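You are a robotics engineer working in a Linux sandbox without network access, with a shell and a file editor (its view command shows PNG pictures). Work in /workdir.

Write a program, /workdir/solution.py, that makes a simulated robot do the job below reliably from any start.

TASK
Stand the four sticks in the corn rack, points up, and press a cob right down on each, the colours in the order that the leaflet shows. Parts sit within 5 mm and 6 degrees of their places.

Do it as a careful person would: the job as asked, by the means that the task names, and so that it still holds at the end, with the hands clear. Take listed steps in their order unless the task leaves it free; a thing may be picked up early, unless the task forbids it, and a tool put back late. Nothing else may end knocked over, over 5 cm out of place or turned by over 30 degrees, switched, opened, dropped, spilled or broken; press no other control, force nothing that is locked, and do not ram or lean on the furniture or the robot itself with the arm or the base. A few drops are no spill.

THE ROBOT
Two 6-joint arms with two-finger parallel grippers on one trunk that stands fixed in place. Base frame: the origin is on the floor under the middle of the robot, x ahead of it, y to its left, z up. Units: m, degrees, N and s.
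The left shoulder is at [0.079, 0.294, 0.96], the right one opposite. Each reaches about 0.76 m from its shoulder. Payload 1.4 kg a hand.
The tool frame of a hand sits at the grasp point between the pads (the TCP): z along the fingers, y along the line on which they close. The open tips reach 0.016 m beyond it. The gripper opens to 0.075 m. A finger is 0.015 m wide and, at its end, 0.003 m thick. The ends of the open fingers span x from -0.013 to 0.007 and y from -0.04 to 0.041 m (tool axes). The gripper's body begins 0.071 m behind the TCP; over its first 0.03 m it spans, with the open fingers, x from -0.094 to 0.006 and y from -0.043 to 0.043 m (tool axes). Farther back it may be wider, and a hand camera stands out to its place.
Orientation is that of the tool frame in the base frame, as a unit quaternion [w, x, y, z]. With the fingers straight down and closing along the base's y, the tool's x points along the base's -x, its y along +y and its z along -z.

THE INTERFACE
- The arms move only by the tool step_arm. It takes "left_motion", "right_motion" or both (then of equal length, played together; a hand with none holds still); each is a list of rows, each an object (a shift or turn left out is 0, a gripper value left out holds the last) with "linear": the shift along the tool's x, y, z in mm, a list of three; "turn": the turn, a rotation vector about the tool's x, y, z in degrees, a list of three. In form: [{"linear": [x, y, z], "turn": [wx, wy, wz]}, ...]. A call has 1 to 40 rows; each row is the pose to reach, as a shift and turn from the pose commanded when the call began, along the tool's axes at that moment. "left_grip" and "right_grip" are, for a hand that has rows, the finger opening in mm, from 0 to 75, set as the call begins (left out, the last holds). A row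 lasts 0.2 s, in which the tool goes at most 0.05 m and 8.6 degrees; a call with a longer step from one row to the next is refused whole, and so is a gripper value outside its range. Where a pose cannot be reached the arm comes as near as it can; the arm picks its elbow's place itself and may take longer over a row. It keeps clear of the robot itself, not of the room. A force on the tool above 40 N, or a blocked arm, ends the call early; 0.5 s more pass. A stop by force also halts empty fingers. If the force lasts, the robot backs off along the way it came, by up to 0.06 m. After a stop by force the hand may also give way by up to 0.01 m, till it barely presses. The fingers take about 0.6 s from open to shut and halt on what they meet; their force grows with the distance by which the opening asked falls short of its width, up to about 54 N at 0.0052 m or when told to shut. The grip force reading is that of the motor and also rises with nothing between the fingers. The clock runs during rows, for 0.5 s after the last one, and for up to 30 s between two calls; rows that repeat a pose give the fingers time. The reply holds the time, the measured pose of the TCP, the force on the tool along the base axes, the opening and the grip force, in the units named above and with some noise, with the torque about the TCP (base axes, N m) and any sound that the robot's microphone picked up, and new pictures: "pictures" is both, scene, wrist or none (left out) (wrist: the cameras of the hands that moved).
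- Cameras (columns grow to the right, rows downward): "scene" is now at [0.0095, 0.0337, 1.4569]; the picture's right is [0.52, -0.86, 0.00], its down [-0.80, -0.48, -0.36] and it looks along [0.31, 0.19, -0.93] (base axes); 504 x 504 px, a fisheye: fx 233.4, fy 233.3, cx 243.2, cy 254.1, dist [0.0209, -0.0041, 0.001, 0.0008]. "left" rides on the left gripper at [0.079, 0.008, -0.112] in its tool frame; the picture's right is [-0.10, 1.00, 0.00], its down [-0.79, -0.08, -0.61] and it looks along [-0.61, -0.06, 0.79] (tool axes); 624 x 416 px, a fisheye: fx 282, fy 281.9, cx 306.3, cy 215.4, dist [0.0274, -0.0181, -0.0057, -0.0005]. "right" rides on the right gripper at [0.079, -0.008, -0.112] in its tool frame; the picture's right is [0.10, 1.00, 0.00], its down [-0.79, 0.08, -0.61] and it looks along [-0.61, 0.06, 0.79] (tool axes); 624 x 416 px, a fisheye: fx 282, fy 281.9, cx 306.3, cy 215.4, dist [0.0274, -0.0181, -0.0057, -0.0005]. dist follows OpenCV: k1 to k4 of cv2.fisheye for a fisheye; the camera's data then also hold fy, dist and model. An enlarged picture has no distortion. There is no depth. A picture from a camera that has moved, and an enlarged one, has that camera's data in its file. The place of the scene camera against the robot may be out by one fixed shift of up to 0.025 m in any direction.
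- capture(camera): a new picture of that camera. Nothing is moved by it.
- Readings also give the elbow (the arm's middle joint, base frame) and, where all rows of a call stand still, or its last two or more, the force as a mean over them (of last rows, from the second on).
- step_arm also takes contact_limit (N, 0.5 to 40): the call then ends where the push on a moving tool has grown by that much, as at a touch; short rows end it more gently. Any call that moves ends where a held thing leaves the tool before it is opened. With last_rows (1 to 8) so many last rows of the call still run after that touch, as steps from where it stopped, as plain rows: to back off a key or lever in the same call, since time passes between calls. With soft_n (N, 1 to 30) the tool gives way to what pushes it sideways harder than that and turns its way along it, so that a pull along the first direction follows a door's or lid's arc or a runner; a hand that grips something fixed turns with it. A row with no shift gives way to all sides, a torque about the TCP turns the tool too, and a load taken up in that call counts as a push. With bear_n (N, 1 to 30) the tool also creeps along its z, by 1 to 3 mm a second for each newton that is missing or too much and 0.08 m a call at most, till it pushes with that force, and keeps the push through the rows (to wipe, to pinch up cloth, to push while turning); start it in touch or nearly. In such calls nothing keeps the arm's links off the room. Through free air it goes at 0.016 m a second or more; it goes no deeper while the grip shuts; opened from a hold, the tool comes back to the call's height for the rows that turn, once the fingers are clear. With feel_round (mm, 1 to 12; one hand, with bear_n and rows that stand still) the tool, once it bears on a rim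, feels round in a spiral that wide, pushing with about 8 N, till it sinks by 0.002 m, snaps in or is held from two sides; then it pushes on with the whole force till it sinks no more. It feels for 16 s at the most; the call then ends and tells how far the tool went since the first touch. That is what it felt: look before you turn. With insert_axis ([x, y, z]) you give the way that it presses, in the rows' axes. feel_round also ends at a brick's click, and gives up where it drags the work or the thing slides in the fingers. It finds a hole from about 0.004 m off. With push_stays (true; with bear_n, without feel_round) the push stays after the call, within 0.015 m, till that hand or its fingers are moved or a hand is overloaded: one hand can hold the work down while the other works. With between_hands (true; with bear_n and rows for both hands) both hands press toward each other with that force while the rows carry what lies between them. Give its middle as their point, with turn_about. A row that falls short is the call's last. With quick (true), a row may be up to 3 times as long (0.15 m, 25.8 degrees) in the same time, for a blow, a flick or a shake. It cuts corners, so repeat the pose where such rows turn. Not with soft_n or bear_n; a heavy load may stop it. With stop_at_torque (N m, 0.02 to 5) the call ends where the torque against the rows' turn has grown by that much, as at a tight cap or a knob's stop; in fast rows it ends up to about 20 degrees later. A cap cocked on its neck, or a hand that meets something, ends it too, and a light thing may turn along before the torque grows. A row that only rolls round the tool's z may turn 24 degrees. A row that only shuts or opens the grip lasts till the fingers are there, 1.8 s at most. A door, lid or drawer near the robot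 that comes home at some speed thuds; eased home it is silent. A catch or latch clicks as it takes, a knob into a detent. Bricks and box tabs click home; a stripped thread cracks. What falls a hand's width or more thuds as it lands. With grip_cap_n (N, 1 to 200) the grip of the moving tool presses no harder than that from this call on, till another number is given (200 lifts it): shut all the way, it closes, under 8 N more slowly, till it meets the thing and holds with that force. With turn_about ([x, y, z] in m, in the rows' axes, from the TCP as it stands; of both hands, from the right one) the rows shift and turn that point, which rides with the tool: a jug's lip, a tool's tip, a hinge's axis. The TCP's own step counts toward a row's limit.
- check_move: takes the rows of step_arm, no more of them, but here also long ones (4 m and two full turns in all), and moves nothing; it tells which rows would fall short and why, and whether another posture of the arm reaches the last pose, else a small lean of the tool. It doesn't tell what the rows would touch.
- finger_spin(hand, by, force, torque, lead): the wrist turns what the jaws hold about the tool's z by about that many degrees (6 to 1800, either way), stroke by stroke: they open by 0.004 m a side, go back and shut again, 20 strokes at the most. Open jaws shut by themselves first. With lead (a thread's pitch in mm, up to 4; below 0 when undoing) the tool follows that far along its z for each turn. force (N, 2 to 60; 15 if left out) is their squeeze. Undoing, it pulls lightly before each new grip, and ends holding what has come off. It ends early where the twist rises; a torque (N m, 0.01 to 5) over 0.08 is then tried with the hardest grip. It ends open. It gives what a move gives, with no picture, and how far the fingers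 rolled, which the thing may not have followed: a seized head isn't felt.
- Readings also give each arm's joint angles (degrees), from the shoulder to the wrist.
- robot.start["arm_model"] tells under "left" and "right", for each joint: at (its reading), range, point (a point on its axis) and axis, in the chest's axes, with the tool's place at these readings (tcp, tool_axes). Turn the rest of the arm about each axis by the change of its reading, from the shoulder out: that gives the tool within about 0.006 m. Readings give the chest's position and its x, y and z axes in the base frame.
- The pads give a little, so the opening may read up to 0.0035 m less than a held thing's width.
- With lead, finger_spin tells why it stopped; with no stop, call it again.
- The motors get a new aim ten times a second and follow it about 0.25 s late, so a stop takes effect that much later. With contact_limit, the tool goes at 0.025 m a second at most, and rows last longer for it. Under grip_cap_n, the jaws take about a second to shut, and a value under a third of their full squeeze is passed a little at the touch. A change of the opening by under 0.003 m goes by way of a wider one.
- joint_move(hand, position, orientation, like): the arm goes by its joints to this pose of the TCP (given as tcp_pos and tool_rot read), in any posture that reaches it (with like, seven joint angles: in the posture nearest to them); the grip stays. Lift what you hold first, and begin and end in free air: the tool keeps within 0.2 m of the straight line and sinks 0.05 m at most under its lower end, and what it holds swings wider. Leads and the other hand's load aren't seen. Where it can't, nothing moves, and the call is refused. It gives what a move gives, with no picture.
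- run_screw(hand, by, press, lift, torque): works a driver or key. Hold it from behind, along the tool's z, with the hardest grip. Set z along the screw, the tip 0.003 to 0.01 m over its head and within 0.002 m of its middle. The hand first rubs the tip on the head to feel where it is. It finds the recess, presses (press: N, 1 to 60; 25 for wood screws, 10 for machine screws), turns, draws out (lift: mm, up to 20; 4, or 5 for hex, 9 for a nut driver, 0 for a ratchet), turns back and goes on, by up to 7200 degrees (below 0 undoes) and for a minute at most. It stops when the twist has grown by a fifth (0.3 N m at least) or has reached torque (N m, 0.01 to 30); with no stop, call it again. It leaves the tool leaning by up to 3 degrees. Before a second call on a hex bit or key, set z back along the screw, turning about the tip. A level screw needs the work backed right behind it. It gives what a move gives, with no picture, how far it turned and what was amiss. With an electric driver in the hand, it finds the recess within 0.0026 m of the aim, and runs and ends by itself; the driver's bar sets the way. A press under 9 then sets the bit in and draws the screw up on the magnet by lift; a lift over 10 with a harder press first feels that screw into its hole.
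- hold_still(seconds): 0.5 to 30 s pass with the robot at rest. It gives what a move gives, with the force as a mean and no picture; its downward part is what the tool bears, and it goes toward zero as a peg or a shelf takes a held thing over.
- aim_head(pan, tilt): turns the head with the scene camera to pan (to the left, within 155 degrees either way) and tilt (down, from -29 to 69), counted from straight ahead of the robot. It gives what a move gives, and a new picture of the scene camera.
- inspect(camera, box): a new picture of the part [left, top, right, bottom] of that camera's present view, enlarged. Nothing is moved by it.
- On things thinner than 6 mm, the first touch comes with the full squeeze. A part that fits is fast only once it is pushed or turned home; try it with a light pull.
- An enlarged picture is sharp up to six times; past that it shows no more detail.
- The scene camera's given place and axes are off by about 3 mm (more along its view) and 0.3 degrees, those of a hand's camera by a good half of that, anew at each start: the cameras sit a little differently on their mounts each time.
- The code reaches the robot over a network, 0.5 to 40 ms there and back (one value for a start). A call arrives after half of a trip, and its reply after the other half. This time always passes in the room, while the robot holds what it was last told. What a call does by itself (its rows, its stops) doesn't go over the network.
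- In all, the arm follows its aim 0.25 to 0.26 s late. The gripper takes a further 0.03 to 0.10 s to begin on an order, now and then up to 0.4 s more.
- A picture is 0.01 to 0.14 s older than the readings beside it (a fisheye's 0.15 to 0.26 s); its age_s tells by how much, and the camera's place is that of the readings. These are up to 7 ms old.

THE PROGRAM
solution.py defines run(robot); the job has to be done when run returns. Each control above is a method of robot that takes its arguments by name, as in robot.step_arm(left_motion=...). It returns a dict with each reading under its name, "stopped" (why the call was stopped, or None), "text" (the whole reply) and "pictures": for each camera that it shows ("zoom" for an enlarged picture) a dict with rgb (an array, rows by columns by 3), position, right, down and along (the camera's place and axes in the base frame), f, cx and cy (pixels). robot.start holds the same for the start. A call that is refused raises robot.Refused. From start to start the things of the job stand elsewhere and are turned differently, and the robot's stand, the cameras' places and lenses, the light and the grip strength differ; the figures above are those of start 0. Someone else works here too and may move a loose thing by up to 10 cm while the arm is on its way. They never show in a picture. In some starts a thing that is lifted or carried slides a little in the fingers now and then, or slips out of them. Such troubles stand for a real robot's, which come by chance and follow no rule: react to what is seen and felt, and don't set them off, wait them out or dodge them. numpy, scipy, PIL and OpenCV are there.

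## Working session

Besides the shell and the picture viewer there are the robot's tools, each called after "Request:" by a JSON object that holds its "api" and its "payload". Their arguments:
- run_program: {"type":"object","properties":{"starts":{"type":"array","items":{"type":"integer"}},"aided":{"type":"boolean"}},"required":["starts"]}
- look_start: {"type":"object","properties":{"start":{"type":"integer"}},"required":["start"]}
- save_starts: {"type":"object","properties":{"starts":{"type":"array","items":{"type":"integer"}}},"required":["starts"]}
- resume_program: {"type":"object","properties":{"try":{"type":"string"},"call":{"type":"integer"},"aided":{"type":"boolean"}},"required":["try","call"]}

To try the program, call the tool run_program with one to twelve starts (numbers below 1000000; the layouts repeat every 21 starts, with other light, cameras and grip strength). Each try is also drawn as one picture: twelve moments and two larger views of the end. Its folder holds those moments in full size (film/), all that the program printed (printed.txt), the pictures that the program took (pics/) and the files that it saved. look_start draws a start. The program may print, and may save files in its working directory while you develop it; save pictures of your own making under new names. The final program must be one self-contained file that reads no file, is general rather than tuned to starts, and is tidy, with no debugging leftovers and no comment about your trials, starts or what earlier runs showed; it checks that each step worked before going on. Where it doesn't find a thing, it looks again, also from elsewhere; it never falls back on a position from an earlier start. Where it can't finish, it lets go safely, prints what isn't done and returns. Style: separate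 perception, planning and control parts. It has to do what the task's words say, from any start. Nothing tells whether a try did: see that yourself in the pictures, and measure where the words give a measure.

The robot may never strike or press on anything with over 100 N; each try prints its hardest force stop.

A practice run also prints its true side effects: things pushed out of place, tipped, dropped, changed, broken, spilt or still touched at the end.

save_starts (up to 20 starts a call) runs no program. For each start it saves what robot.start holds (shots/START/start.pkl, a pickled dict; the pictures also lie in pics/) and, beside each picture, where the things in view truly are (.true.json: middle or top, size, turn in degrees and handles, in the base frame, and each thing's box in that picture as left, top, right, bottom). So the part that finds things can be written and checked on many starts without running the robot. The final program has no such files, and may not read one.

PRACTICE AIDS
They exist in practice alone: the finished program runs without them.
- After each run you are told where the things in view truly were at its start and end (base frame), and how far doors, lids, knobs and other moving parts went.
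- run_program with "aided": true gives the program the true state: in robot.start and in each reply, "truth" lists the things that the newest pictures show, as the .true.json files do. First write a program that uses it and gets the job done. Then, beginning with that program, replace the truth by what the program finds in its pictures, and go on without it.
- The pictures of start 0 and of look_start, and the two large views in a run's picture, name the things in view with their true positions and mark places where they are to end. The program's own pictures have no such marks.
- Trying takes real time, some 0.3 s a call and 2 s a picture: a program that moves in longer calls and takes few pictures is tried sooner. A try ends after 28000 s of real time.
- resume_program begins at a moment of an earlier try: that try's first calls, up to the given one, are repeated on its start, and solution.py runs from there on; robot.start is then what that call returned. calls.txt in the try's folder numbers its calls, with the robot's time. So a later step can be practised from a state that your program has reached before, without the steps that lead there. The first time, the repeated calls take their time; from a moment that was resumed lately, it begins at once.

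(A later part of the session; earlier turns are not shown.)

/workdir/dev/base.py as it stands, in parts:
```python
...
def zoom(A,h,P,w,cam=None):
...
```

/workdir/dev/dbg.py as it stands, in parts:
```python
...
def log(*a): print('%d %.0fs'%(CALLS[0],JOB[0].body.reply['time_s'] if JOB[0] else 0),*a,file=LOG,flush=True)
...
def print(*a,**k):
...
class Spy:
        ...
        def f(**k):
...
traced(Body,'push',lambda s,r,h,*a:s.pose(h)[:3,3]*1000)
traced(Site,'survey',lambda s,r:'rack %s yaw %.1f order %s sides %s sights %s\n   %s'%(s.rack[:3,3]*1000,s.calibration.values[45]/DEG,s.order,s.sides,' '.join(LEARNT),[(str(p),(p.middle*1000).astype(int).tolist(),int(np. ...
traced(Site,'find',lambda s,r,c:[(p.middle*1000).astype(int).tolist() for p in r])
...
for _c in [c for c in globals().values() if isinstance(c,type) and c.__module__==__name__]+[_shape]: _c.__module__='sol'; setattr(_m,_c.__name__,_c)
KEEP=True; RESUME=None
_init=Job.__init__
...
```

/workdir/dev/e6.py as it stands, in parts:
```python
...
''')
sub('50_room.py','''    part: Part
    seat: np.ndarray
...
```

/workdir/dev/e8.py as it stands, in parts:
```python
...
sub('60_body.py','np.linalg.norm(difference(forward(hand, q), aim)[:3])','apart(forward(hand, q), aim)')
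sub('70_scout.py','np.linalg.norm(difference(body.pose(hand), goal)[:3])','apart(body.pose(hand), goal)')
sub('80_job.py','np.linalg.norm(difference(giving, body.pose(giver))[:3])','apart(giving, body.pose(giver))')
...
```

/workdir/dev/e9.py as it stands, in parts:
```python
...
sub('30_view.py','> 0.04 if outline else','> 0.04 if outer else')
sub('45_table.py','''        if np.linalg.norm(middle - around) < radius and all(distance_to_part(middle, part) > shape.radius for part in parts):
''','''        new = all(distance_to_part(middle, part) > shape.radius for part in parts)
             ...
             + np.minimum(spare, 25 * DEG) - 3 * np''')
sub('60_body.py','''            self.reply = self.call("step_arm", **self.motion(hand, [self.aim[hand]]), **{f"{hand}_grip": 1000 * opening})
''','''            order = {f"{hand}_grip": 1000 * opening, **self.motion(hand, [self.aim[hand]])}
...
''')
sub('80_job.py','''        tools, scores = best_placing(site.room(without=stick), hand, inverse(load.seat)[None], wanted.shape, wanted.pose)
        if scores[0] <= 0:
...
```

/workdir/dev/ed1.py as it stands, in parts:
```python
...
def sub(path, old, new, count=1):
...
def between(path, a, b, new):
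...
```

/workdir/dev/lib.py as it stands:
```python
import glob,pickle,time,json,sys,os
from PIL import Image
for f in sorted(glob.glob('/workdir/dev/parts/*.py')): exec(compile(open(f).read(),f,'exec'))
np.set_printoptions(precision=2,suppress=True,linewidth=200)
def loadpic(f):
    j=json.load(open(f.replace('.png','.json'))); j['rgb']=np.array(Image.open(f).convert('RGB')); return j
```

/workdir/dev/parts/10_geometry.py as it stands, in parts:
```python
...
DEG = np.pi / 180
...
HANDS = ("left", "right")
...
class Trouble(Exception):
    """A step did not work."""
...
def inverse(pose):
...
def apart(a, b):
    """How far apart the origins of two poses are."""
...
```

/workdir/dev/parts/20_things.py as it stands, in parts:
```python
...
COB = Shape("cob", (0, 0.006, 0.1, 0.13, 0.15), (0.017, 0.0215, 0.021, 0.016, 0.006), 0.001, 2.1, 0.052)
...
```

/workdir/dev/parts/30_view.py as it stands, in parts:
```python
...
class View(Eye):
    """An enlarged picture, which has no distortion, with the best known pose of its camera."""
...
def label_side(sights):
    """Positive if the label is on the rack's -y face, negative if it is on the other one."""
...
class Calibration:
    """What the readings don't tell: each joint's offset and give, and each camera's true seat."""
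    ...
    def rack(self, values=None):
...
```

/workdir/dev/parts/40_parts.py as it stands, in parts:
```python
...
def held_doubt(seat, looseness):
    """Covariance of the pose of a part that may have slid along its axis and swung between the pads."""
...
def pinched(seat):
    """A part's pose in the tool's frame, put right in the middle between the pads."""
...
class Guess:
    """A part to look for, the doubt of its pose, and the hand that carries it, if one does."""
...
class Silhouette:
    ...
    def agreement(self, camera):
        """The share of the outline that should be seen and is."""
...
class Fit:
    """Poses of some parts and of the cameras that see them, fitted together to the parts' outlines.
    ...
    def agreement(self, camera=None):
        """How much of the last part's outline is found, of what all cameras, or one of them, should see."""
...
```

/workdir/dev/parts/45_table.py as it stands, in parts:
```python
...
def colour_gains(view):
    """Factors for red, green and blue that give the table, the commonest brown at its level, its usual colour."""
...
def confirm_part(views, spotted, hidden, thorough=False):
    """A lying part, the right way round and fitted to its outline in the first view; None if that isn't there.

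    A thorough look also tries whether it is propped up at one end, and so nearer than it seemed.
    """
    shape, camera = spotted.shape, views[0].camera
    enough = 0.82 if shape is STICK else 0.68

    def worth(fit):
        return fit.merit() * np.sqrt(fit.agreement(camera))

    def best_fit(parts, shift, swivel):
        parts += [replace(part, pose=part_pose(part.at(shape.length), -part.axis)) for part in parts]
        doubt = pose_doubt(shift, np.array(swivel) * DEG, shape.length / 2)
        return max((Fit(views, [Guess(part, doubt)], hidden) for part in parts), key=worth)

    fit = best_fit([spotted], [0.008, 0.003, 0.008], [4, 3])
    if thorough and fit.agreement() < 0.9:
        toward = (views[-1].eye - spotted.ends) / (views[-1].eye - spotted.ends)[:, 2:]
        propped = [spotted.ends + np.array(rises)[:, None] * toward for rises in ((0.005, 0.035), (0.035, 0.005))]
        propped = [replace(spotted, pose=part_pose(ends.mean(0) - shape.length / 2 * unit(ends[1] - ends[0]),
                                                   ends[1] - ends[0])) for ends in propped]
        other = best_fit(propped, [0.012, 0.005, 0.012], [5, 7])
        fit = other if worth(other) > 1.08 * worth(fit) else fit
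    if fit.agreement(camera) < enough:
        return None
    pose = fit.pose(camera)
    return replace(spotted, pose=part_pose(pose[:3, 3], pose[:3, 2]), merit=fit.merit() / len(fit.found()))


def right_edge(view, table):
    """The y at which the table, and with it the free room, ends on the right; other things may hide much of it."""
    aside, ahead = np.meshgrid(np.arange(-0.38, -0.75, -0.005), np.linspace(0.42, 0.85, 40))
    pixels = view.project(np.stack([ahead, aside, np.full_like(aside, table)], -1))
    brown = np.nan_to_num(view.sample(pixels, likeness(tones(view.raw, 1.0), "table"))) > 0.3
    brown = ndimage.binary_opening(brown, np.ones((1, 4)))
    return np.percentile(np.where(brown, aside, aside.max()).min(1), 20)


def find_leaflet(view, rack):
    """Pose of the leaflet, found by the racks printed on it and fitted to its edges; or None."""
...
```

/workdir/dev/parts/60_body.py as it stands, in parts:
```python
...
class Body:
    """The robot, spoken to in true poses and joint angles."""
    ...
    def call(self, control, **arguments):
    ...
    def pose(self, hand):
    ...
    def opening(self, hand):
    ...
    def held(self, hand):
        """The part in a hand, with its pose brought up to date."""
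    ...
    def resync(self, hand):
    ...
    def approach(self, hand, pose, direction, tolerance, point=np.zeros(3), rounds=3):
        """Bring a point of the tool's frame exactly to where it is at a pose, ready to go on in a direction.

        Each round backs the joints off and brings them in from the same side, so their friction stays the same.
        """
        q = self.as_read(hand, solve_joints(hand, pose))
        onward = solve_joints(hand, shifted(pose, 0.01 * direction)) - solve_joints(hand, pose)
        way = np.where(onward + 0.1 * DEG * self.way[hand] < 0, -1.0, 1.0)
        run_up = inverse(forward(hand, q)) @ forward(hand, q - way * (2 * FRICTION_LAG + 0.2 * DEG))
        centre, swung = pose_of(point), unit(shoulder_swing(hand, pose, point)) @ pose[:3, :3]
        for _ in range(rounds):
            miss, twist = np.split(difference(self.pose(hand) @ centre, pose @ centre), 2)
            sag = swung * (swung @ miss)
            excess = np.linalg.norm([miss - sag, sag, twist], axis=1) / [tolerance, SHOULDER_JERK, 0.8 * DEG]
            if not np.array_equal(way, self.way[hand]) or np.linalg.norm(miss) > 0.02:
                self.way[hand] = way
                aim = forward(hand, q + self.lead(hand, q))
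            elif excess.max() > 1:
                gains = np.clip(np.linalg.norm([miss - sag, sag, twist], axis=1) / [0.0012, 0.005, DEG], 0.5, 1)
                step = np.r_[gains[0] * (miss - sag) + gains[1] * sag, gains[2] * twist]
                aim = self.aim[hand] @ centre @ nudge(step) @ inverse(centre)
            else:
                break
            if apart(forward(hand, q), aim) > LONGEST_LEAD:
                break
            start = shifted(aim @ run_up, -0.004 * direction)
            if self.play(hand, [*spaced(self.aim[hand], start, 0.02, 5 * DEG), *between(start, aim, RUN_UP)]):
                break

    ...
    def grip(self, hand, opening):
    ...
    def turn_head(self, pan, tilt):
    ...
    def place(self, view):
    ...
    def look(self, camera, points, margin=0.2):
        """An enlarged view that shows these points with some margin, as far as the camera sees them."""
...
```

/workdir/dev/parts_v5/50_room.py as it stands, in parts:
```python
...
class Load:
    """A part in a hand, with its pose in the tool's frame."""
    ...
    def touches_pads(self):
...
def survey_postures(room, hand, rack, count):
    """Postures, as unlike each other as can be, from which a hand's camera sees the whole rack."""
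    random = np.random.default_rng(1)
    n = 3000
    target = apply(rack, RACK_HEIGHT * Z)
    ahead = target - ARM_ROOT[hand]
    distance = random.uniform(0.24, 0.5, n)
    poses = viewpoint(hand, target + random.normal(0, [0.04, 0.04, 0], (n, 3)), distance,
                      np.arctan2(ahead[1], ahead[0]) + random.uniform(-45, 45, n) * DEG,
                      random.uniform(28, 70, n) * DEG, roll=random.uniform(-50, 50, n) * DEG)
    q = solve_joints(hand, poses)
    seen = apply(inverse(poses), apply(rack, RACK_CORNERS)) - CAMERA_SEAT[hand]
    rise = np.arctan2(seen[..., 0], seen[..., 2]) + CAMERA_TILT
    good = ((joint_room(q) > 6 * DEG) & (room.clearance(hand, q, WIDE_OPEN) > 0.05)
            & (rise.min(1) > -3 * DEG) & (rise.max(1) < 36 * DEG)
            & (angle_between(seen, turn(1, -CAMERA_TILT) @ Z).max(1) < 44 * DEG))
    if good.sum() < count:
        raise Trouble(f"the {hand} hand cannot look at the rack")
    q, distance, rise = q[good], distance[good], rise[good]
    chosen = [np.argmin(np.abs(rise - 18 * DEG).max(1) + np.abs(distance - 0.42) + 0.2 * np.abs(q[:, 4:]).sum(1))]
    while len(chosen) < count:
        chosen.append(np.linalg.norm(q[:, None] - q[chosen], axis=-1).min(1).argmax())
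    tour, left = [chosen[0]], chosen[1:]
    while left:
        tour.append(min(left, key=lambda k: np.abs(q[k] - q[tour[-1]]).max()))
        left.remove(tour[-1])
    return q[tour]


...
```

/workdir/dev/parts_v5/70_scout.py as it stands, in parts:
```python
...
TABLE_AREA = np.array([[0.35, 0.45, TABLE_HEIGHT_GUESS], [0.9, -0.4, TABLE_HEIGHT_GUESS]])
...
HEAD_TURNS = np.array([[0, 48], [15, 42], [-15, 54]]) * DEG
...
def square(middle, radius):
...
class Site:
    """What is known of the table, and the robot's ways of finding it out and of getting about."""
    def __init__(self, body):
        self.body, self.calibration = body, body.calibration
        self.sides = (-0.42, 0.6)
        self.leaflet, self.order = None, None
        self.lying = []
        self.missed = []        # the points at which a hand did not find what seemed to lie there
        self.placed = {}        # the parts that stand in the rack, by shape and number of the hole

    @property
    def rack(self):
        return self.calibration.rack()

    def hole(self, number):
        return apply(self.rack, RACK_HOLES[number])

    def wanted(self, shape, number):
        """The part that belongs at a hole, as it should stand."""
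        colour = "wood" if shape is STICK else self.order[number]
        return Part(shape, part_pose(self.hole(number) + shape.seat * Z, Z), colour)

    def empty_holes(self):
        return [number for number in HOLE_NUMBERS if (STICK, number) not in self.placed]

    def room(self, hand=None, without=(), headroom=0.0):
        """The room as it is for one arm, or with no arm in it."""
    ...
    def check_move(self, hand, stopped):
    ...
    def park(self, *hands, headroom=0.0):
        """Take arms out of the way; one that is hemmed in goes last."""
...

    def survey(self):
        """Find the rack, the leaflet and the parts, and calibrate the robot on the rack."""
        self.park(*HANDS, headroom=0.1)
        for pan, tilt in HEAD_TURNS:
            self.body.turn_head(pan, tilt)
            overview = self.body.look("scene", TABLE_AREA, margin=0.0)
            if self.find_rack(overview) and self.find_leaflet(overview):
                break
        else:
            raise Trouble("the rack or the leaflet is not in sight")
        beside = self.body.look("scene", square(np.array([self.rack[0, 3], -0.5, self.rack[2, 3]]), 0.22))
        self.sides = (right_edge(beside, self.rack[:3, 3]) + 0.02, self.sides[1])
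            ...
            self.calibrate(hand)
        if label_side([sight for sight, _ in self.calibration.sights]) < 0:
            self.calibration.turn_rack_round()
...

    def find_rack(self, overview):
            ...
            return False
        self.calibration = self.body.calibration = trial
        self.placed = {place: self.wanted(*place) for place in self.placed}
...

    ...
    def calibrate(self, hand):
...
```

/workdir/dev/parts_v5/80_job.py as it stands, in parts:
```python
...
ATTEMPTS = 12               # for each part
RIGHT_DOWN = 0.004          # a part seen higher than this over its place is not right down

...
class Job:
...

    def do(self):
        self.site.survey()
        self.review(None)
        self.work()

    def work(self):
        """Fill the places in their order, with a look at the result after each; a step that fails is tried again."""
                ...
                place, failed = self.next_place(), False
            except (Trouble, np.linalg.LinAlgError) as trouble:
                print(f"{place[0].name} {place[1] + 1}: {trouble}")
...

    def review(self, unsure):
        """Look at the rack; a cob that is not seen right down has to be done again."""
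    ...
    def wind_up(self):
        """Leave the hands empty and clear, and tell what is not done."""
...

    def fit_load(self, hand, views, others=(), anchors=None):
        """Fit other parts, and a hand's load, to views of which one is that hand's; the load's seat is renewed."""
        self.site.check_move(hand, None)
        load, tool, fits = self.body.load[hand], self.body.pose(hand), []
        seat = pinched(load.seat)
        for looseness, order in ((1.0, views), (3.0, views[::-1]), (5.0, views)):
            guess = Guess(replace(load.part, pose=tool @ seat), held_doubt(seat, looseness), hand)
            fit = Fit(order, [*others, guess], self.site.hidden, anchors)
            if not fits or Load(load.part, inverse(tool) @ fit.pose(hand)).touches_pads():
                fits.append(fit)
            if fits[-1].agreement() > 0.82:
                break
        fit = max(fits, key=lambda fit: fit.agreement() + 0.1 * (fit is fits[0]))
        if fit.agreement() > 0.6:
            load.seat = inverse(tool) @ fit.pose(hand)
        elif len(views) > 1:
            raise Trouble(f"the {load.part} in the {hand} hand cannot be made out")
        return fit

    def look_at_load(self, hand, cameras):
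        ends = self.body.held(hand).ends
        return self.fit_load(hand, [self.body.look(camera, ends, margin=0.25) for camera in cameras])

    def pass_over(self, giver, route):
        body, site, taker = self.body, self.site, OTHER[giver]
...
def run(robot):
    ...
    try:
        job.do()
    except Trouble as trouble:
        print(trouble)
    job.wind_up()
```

```bash
cd /workdir/dev; cat > t_s.py <<'EOF'
exec(open('/workdir/dev/ld.py').read())
for d in sorted(glob.glob('/workdir/runs/03[34]*')):
    if not glob.glob(d+'/state_stick*'): continue
    job=pickle.load(open(sorted(glob.glob(d+'/state_stick*'),key=lambda f:int(f.split('_')[-1][:-4]))[0],'rb'))[0]
    fs=sorted(glob.glob(d+'/pics/*zoom.png')); g=colour_gains(View('scene',loadpic(fs[0]),None))
    v=job.body.place(View('scene',loadpic(fs[3]),None,g)); e=right_edge(v,job.site.rack[2,3])
    cnt=[]
    for s in (job.site.sides[0],e+0.02,-0.39):
        job.site.sides=(s,0.6); job.body.gains={}
        import builtins
        try: cnt.append(len(survey_postures(job.site.room('right',headroom=0.03),'right',job.site.rack,40)))
        except Trouble: cnt.append('<40')
    print(d[-3:],int(d[-3:])%21,'%.3f'%e,cnt,job.site.calibration.values[36:39]*1000)
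v=View('scene',loadpic('/workdir/runs/034_start133/pics/011_zoom.png'),None,colour_gains(View('scene',loadpic('/workdir/runs/034_start133/pics/008_zoom.png'),None))); print(right_edge(v,0.74))
EOF
python3 t_s.py
```

```text
109 4 -0.445 [40, 40, 40] [ 3.35  1.55 11.74]
110 5 -0.440 [40, 40, 40] [-14.02   4.31  15.49]
113 8 -0.455 [40, 40, 40] [-0.48  0.75  4.64]
118 13 -0.440 [40, 40, 40] [ -9.79 -12.29  10.66]
119 14 -0.470 [40, 40, 40] [15.55  0.99 12.41]
120 15 -0.431 [40, 40, 40] [15.52  2.55  4.89]
121 16 -0.435 [40, 40, 40] [ -1.67 -14.91  14.76]
122 17 -0.535 [40, 40, 40] [ -1.92 -12.84  13.83]
123 18 -0.485 [40, 40, 40] [ 2.96 19.49  9.94]
124 19 -0.525 [40, 40, 40] [-2.16 -7.47 11.22]
125 20 -0.495 [40, 40, 40] [ 4.99 13.26 10.6 ]
129 3 -0.495 [40, 40, 40] [ -1.34 -12.34   6.37]
109 4 -0.445 [40, 40, 40] [ 2.17  0.54 10.77]
110 5 -0.440 [40, 40, 40] [-13.19   5.1   13.53]
123 18 -0.485 [40, 40, 40] [ 3.31 18.86 10.  ]
126 0 -0.490 [40, 40, 40] [15.56  1.06 11.14]
127 1 -0.435 [40, 40, 40] [-8.82  3.27 17.87]
128 2 -0.430 [40, 40, 40] [  1.11 -10.17  13.45]
131 5 -0.440 [40, 40, 40] [ 4.06 -8.49 11.86]
132 6 -0.555 [40, 40, 40] [ 6.49  6.43 11.78]
135 9 -0.635 [40, 40, 40] [ 3.37 12.88  4.72]
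136 10 -0.575 [40, 40, 40] [ 3.89 16.57 12.66]
138 12 -0.530 [40, 40, 40] [-21.34   8.64  15.03]
-0.42500000000000004
```

```bash
cd /workdir/dev; cat > e10.py <<'EOF'
from ed1 import *
sub('45_table.py','np.arange(-0.38, -0.75, -0.005)','np.arange(-0.4, -0.75, -0.005)')
sub('45_table.py','''        fit = other if worth(other) > 1.08 * worth(fit) else fit
''','''        if worth(other) > 1.08 * worth(fit) and other.agreement(camera) >= enough:
            fit = other
''')
sub('50_room.py','''    if good.sum() < count:
        raise Trouble(f"the {hand} hand cannot look at the rack")
''','''    if not good.any():
        return []
''')
sub('50_room.py','''    while len(chosen) < count:
''','''    while len(chosen) < min(count, len(q)):
''')
sub('60_body.py','''        for _ in range(rounds):
            miss, twist''','''        for done in range(rounds):
            miss, twist''')
sub('60_body.py','''                gains = np.clip(np.linalg.norm([miss - sag, sag, twist], axis=1) / [0.0012, 0.005, DEG], 0.5, 1)
''','''                gains = np.linalg.norm([miss - sag, sag, twist], axis=1) / [0.0012, 0.005, DEG]
                gains = np.clip(gains, 0.5, 1.0 if done < 2 else 0.65)
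''')
sub('70_scout.py','''        self.body, self.calibration = body, body.calibration
''','''        self.body = body
''')
sub('70_scout.py','''    @property
    def rack(self):
''','''    @property
    def calibration(self):
        return self.body.calibration

    @property
    def rack(self):
''')
sub('70_scout.py','self.calibration = self.body.calibration = trial','self.body.calibration = trial')
between('70_scout.py','    def survey(self):','        if label_side(','''    def survey(self, head_turn):
        """Find the rack, the leaflet and the parts, and calibrate the robot on the rack."""
        self.body.calibration = Calibration()
        self.park(*HANDS, headroom=0.1)
        self.body.turn_head(*head_turn)
        overview = self.body.look("scene", TABLE_AREA, margin=0.0)
        if not (self.find_rack(overview) and self.find_leaflet(overview)):
            raise Trouble("the rack or the leaflet is not in sight")
        beside = self.body.look("scene", square(np.array([0.64, -0.55, self.rack[2, 3]]), 0.24), margin=0.1)
        self.calibrate("left")
        self.sides = (right_edge(self.body.place(beside), self.rack[2, 3]) + 0.02, self.sides[1])
        self.calibrate("right")
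''')
sub('70_scout.py','self.sides = (-0.42, 0.6)','self.sides = (-0.4, 0.6)')
sub('80_job.py','''    def do(self):
        self.site.survey()
        self.review(None)
        self.work()
''','''    def prepare(self):
        """Survey the table; if that fails, begin again with the head turned otherwise. Returns whether it worked."""
        for head_turn in HEAD_TURNS:
            try:
                self.site.survey(head_turn)
                self.review(None)
                return True
            except SETBACKS as trouble:
                print(f"survey: {trouble}")
                self.site = Site(self.body)
        return False
''')
sub('80_job.py','except (Trouble, np.linalg.LinAlgError) as trouble:','except SETBACKS as trouble:')
sub('80_job.py','''RIGHT_DOWN = 0.004 ''','''SETBACKS = (Trouble, np.linalg.LinAlgError)
RIGHT_DOWN = 0.004 ''')
sub('80_job.py','''    try:
        job.do()
    except Trouble as trouble:
        print(trouble)
    job.wind_up()''','''    if job.prepare():
        job.work()
    job.wind_up()''')
between('80_job.py','    def fit_load(','    def look_at_load(','''    def fit_load(self, hand, views, others=(), anchors=None):
        """Fit other parts, and a hand's load, to views of which one is that hand's; the load's seat is renewed."""
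        self.site.check_move(hand, None)
        load, tool, fits = self.body.load[hand], self.body.pose(hand), []
        seat = pinched(load.seat)

        def credit(fit):
            return fit.agreement() + 0.1 * (fit is fits[0]) - 3 * apart(fit.pose(hand), tool @ seat)

        for looseness, order in ((1.0, views), (3.0, views[::-1]), (5.0, views)):
            guess = Guess(replace(load.part, pose=tool @ seat), held_doubt(seat, looseness), hand)
            fit = Fit(order, [*others, guess], self.site.hidden, anchors)
            if not fits or Load(load.part, inverse(tool) @ fit.pose(hand)).touches_pads():
                fits.append(fit)
            if fits[-1].agreement() > (0.82 if len(views) > 1 else 0.6):
                break
        fit = max(fits, key=credit)
        if fit.agreement() > 0.6:
            load.seat = inverse(tool) @ fit.pose(hand)
        elif len(views) > 1:
            raise Trouble(f"the {load.part} in the {hand} hand cannot be made out")
        return fit

''')
EOF
python3 e10.py; grep -n "self.calibration =" parts/*.py; grep -n "def track\|sides" parts/*.py
```

```text
parts/60_body.py:45:        self.calibration = Calibration()
parts/40_parts.py:6:VIVID = ("red", "purple")       # nothing else has these tints, so they hardly ever lie on both sides of an outline
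parts/40_parts.py:33:    sides = [np.clip(np.rint(pixels + side * outward), 0, limit).astype(int) for side in (-1, 1)]
parts/40_parts.py:34:    return edge_merit(*(image[side[..., 1], side[..., 0]] for side in sides), colour)
parts/40_parts.py:60:    sides = np.diff(pixels[hull], axis=0)[np.searchsorted(run, places, "right") - 1]
parts/40_parts.py:61:    normals = unit(sides[:, ::-1] * [1, -1])
parts/50_room.py:86:    sides: tuple = (-0.4, 0.5)      # the arms stay between these values of y
parts/50_room.py:98:        distance = np.minimum(distance, np.minimum(middles[..., 1] - self.sides[0], self.sides[1] - middles[..., 1]))
parts/70_scout.py:23:        self.sides = (-0.4, 0.6)
parts/70_scout.py:54:        return Room(self.rack[2, 3] + headroom, self.sides, boxes, parts, hand and self.body.balls(OTHER[hand]))
parts/70_scout.py:125:        self.sides = (right_edge(self.body.place(beside), self.rack[2, 3]) + 0.02, self.sides[1])
```

```bash
cd /workdir/dev; cat > e10.py <<'EOF'
from ed1 import *
sub('70_scout.py','self.sides = (-0.4, 0.6)','self.sides = (-0.42, 0.6)')
sub('80_job.py','''            return fit.agreement() + 0.1 * (fit is fits[0]) - 3 * apart(fit.pose(hand), tool @ seat)
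''','''            slid = apart(fit.pose(hand) @ inverse(seat), tool)
            return fit.agreement() + 0.1 * (fit is fits[0]) - 3 * slid
''')
EOF
python3 e10.py; grep -h "STOPPED" ../runs/*/log.txt | sed 's/^[0-9]* [0-9]*s *//' | sort | uniq -c; grep -B6 -A3 "slipped" ../runs/*/log.txt | cut -c9-190 | head -70
```

```text
      1 STOPPED: stopped in row 1 (left hand): the held thing left the tool; the commanded pose is now the measured one
      2 STOPPED: stopped in row 10 (left hand): the held thing left the tool; the commanded pose is now the measured one
      2 STOPPED: stopped in row 12 (left hand): the arm was blocked; the commanded pose is now the measured one
     12 STOPPED: stopped in row 13 (left hand): the arm was blocked; the commanded pose is now the measured one
      9 STOPPED: stopped in row 14 (left hand): the arm was blocked; the commanded pose is now the measured one
      1 STOPPED: stopped in row 14 (right hand): the arm was blocked; the commanded pose is now the measured one
     13 STOPPED: stopped in row 15 (left hand): the arm was blocked; the commanded pose is now the measured one
      2 STOPPED: stopped in row 15 (right hand): the arm was blocked; the commanded pose is now the measured one
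     28 STOPPED: stopped in row 16 (left hand): the arm was blocked; the commanded pose is now the measured one
      2 STOPPED: stopped in row 16 (right hand): the arm was blocked; the commanded pose is now the measured one
     11 STOPPED: stopped in row 17 (left hand): the arm was blocked; the commanded pose is now the measured one
      7 STOPPED: stopped in row 17 (right hand): the arm was blocked; the commanded pose is now the measured one
      1 STOPPED: stopped in row 18 (left hand): the arm was blocked; the commanded pose is now the measured one
      4 STOPPED: stopped in row 18 (right hand): the arm was blocked; the commanded pose is now the measured one
      1 STOPPED: stopped in row 22 (left hand): the arm was blocked; the commanded pose is now the measured one
      1 STOPPED: stopped in row 27 (left hand): the arm was blocked; the commanded pose is now the measured one
      2 STOPPED: stopped in row 4 (left hand): the held thing left the tool; the commanded pose is now the measured one
      1 STOPPED: stopped in row 5 (left hand): the force on the tool passed its limit at 40 N (the readings are from after the stop); the commanded pose is now the measured one
032_start111/log.txt-673 788s     confirm left purple cob [534.  226.  768.8] merit 0.84
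032_start111/log.txt-682 799s   approach left [1.4 1.1 4.2] [-1.4  0.2 -3.4] [ 1.3 -0.1  2. ]
032_start111/log.txt-684 801s   feed left . -> [-0.6  0.7 -1.8] F [0.2 0.5 0.6]
032_start111/log.txt-688 802s   creep left . . -> [0.2 0.5 1.4] F [ 0.6 -0.2  0.9]
032_start111/log.txt-689 804s   close_on left purple cob -> 0.0431
032_start111/log.txt-693 805s   STOPPED: stopped in row 4 (left hand): the held thing left the tool; the commanded pose is now the measured one
032_start111/log.txt:695 808s PRINT cob 2: the purple cob has slipped out of the left hand
032_start111/log.txt-695 808s recover .
032_start111/log.txt-707 815s     fit059 ['s*'] stick agree 1.00 moved [-0.1  0.5  0.1  0.1  0.2 -0. ] views
032_start111/log.txt-707 815s     fit060 ['s*'] stick agree 0.95 moved [-0.4  1.1  1.   0.6  1.5  0. ] views

032_start113/log.txt-741 858s     confirm left white cob [451.9 112.  764.3] merit 0.53
032_start113/log.txt-750 869s   approach left [0.6 0.5 2.9] [-0.6  0.1 -1.6] [-0.6 -0.1 -2.1]
032_start113/log.txt-752 871s   feed left . -> [-0.1  0.5  0.5] F [-0.1  0.4  1.2]
032_start113/log.txt-752 871s   creep left . . -> [-0.7  0.4 -1.5] F [-0.1  0.4  1.2]
032_start113/log.txt-753 873s   close_on left white cob -> 0.0435
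032_start113/log.txt-757 873s   STOPPED: stopped in row 4 (left hand): the held thing left the tool; the commanded pose is now the measured one
032_start113/log.txt:759 876s PRINT cob 3: the white cob has slipped out of the left hand
032_start113/log.txt-759 876s recover .
032_start113/log.txt-768 882s     fit068 ['s*'] stick agree 1.00 moved [-0.1  0.6  0.   0.1  0.   0. ] views
032_start113/log.txt-768 882s     fit069 ['s*'] stick agree 1.00 moved [-0.1  0.4  0.1  0.2  0.2 -0. ] views

032_start113/log.txt-788 907s   feed left . -> [-0.5  0.6  0.2] F [ 0.4 -0.1  1.1]
032_start113/log.txt-790 907s   creep left . . -> [0.5 0.2 1.4] F [-2.1  0.   2.4]
032_start113/log.txt-791 909s   close_on left white cob -> 0.0433
032_start113/log.txt-797 912s     fit075 ['l'] white cob agree 0.99 moved [ 0.8 -0.2 -0.7  0.   0.6 -0. ] views
032_start113/log.txt-797 912s set_in left 2 white cob .
032_start113/log.txt-800 912s   STOPPED: stopped in row 10 (left hand): the held thing left the tool; the commanded pose is now the measured one
032_start113/log.txt:802 919s PRINT cob 3: the white cob has slipped out of the left hand
032_start113/log.txt-802 919s recover .
032_start113/log.txt-811 926s     fit076 ['s*'] stick agree 1.00 moved [-0.1  0.6  0.   0.1  0.   0. ] views
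032_start113/log.txt-811 926s     fit077 ['s*'] stick agree 1.00 moved [-0.1  0.3  0.1  0.2  0.3 -0. ] views

033_start113/log.txt-534 617s   approach left [-1.3  1.6 -0.3] [ 1.2 -0.1  2.2]
033_start113/log.txt-538 619s   reach left . -> [-0.3  1.  -0.2] F [0.  0.4 0.7]
033_start113/log.txt-539 621s   close_on left yellow cob -> 0.0431
033_start113/log.txt-545 624s     fit039 l m0.84 yellow cob 0.99/196 [-0.4 -0.4  0.1  0.3  1.7] views
033_start113/log.txt-545 624s set_in left 0 yellow cob .
033_start113/log.txt-548 624s   STOPPED: stopped in row 10 (left hand): the held thing left the tool; the commanded pose is now the measured one
033_start113/log.txt:550 630s PRINT cob 1: the yellow cob has slipped out of the left hand
033_start113/log.txt-550 630s recover .
033_start113/log.txt-559 637s     fit040 s* m0.00 yellow cob 0.00/240 [0. 0. 0. 0. 0.] views
033_start113/log.txt-559 637s   take_stock . -> rack [649.2 157.2] -86.9 stick0 [-0.2  0.7  0.1] stick1 [-0.2  0.6 -0. ] stick2 [-0.1  0.3  0. ] stick3 [ 0.1 -0.3  0.1]
```

```bash
cd /workdir/dev; cat > inject.py <<'EOF'


# ---------------------------------------------------------------- development only: let go of the load on purpose
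DROP=[False]; DROPS=[0]; RNG=[None]
def droppable(cls,name,chance):
    f=getattr(cls,name)
    def g(self,hand,*a,**k):
        body=getattr(self,'body',self)
        if RNG[0] is None: RNG[0]=np.random.default_rng(int(1e4*abs(sum(body.robot.start['left_tcp_pos'])+sum(body.robot.start['right_tcp_pos'])))+SEED)
        DROP[0]=bool(body.load[hand]) and DROPS[0]<4 and RNG[0].random()<chance*(1.6 if body.load[hand].part.shape is COB else 0.8)
        try: return f(self,hand,*a,**k)
        finally: DROP[0]=False
    setattr(cls,name,g)
SEED=0
droppable(Body,'follow',0.14); droppable(Site,'draw_back',0.04)
_play2=Body.play
def play2(self,hand,aims):
    if not DROP[0]: return _play2(self,hand,aims)
    DROP[0]=False; DROPS[0]+=1; aims=list(aims); r=_play2(self,hand,aims[:int(RNG[0].integers(1,len(aims)+1))])
    p=self.held(hand); log('INJECTED drop of',p,'at',p.middle*1000,'axis',p.axis)
    self.grip(hand,min(self.opening(hand)+0.025,0.075)); self.reply=self.call('hold_still',seconds=1.5); self.grip(hand,0.0); self.resync(hand)
    return 'let go on purpose'
Body.play=play2
EOF
sed -i 's/^KEEP=True/KEEP=False/' dbg.py; sed -i "s/^traced(Site,'survey',lambda s,r:/traced(Site,'survey',lambda s,r,h:/" dbg.py; sed -i "s/s.order,s.sides,' '.join(LEARNT)/s.order,(round(float(s.sides[0]),3),*s.body.gains.values()),' '.join(LEARNT)/" dbg.py; cat build.sh; ./build.sh dbg.py inject.py; python3 -c "
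import sys; sys.path.insert(0,'/workdir'); import os; os.chdir('/tmp'); import solution; print('ok')"; rm -rf ../runs/032* ../runs/033*/pics ../runs/033*/fit*.pkl; df -h /workdir | tail -1
```

```text
#!/bin/bash
# build.sh [extra files]: parts + extras -> solution.py
cd /workdir/dev; cat parts/*.py "$@" > ../solution.py; python3 -m py_compile ../solution.py && wc -l ../solution.py
2878 ../solution.py
ok
/dev/vda        252G   19G   63G  24% /
```

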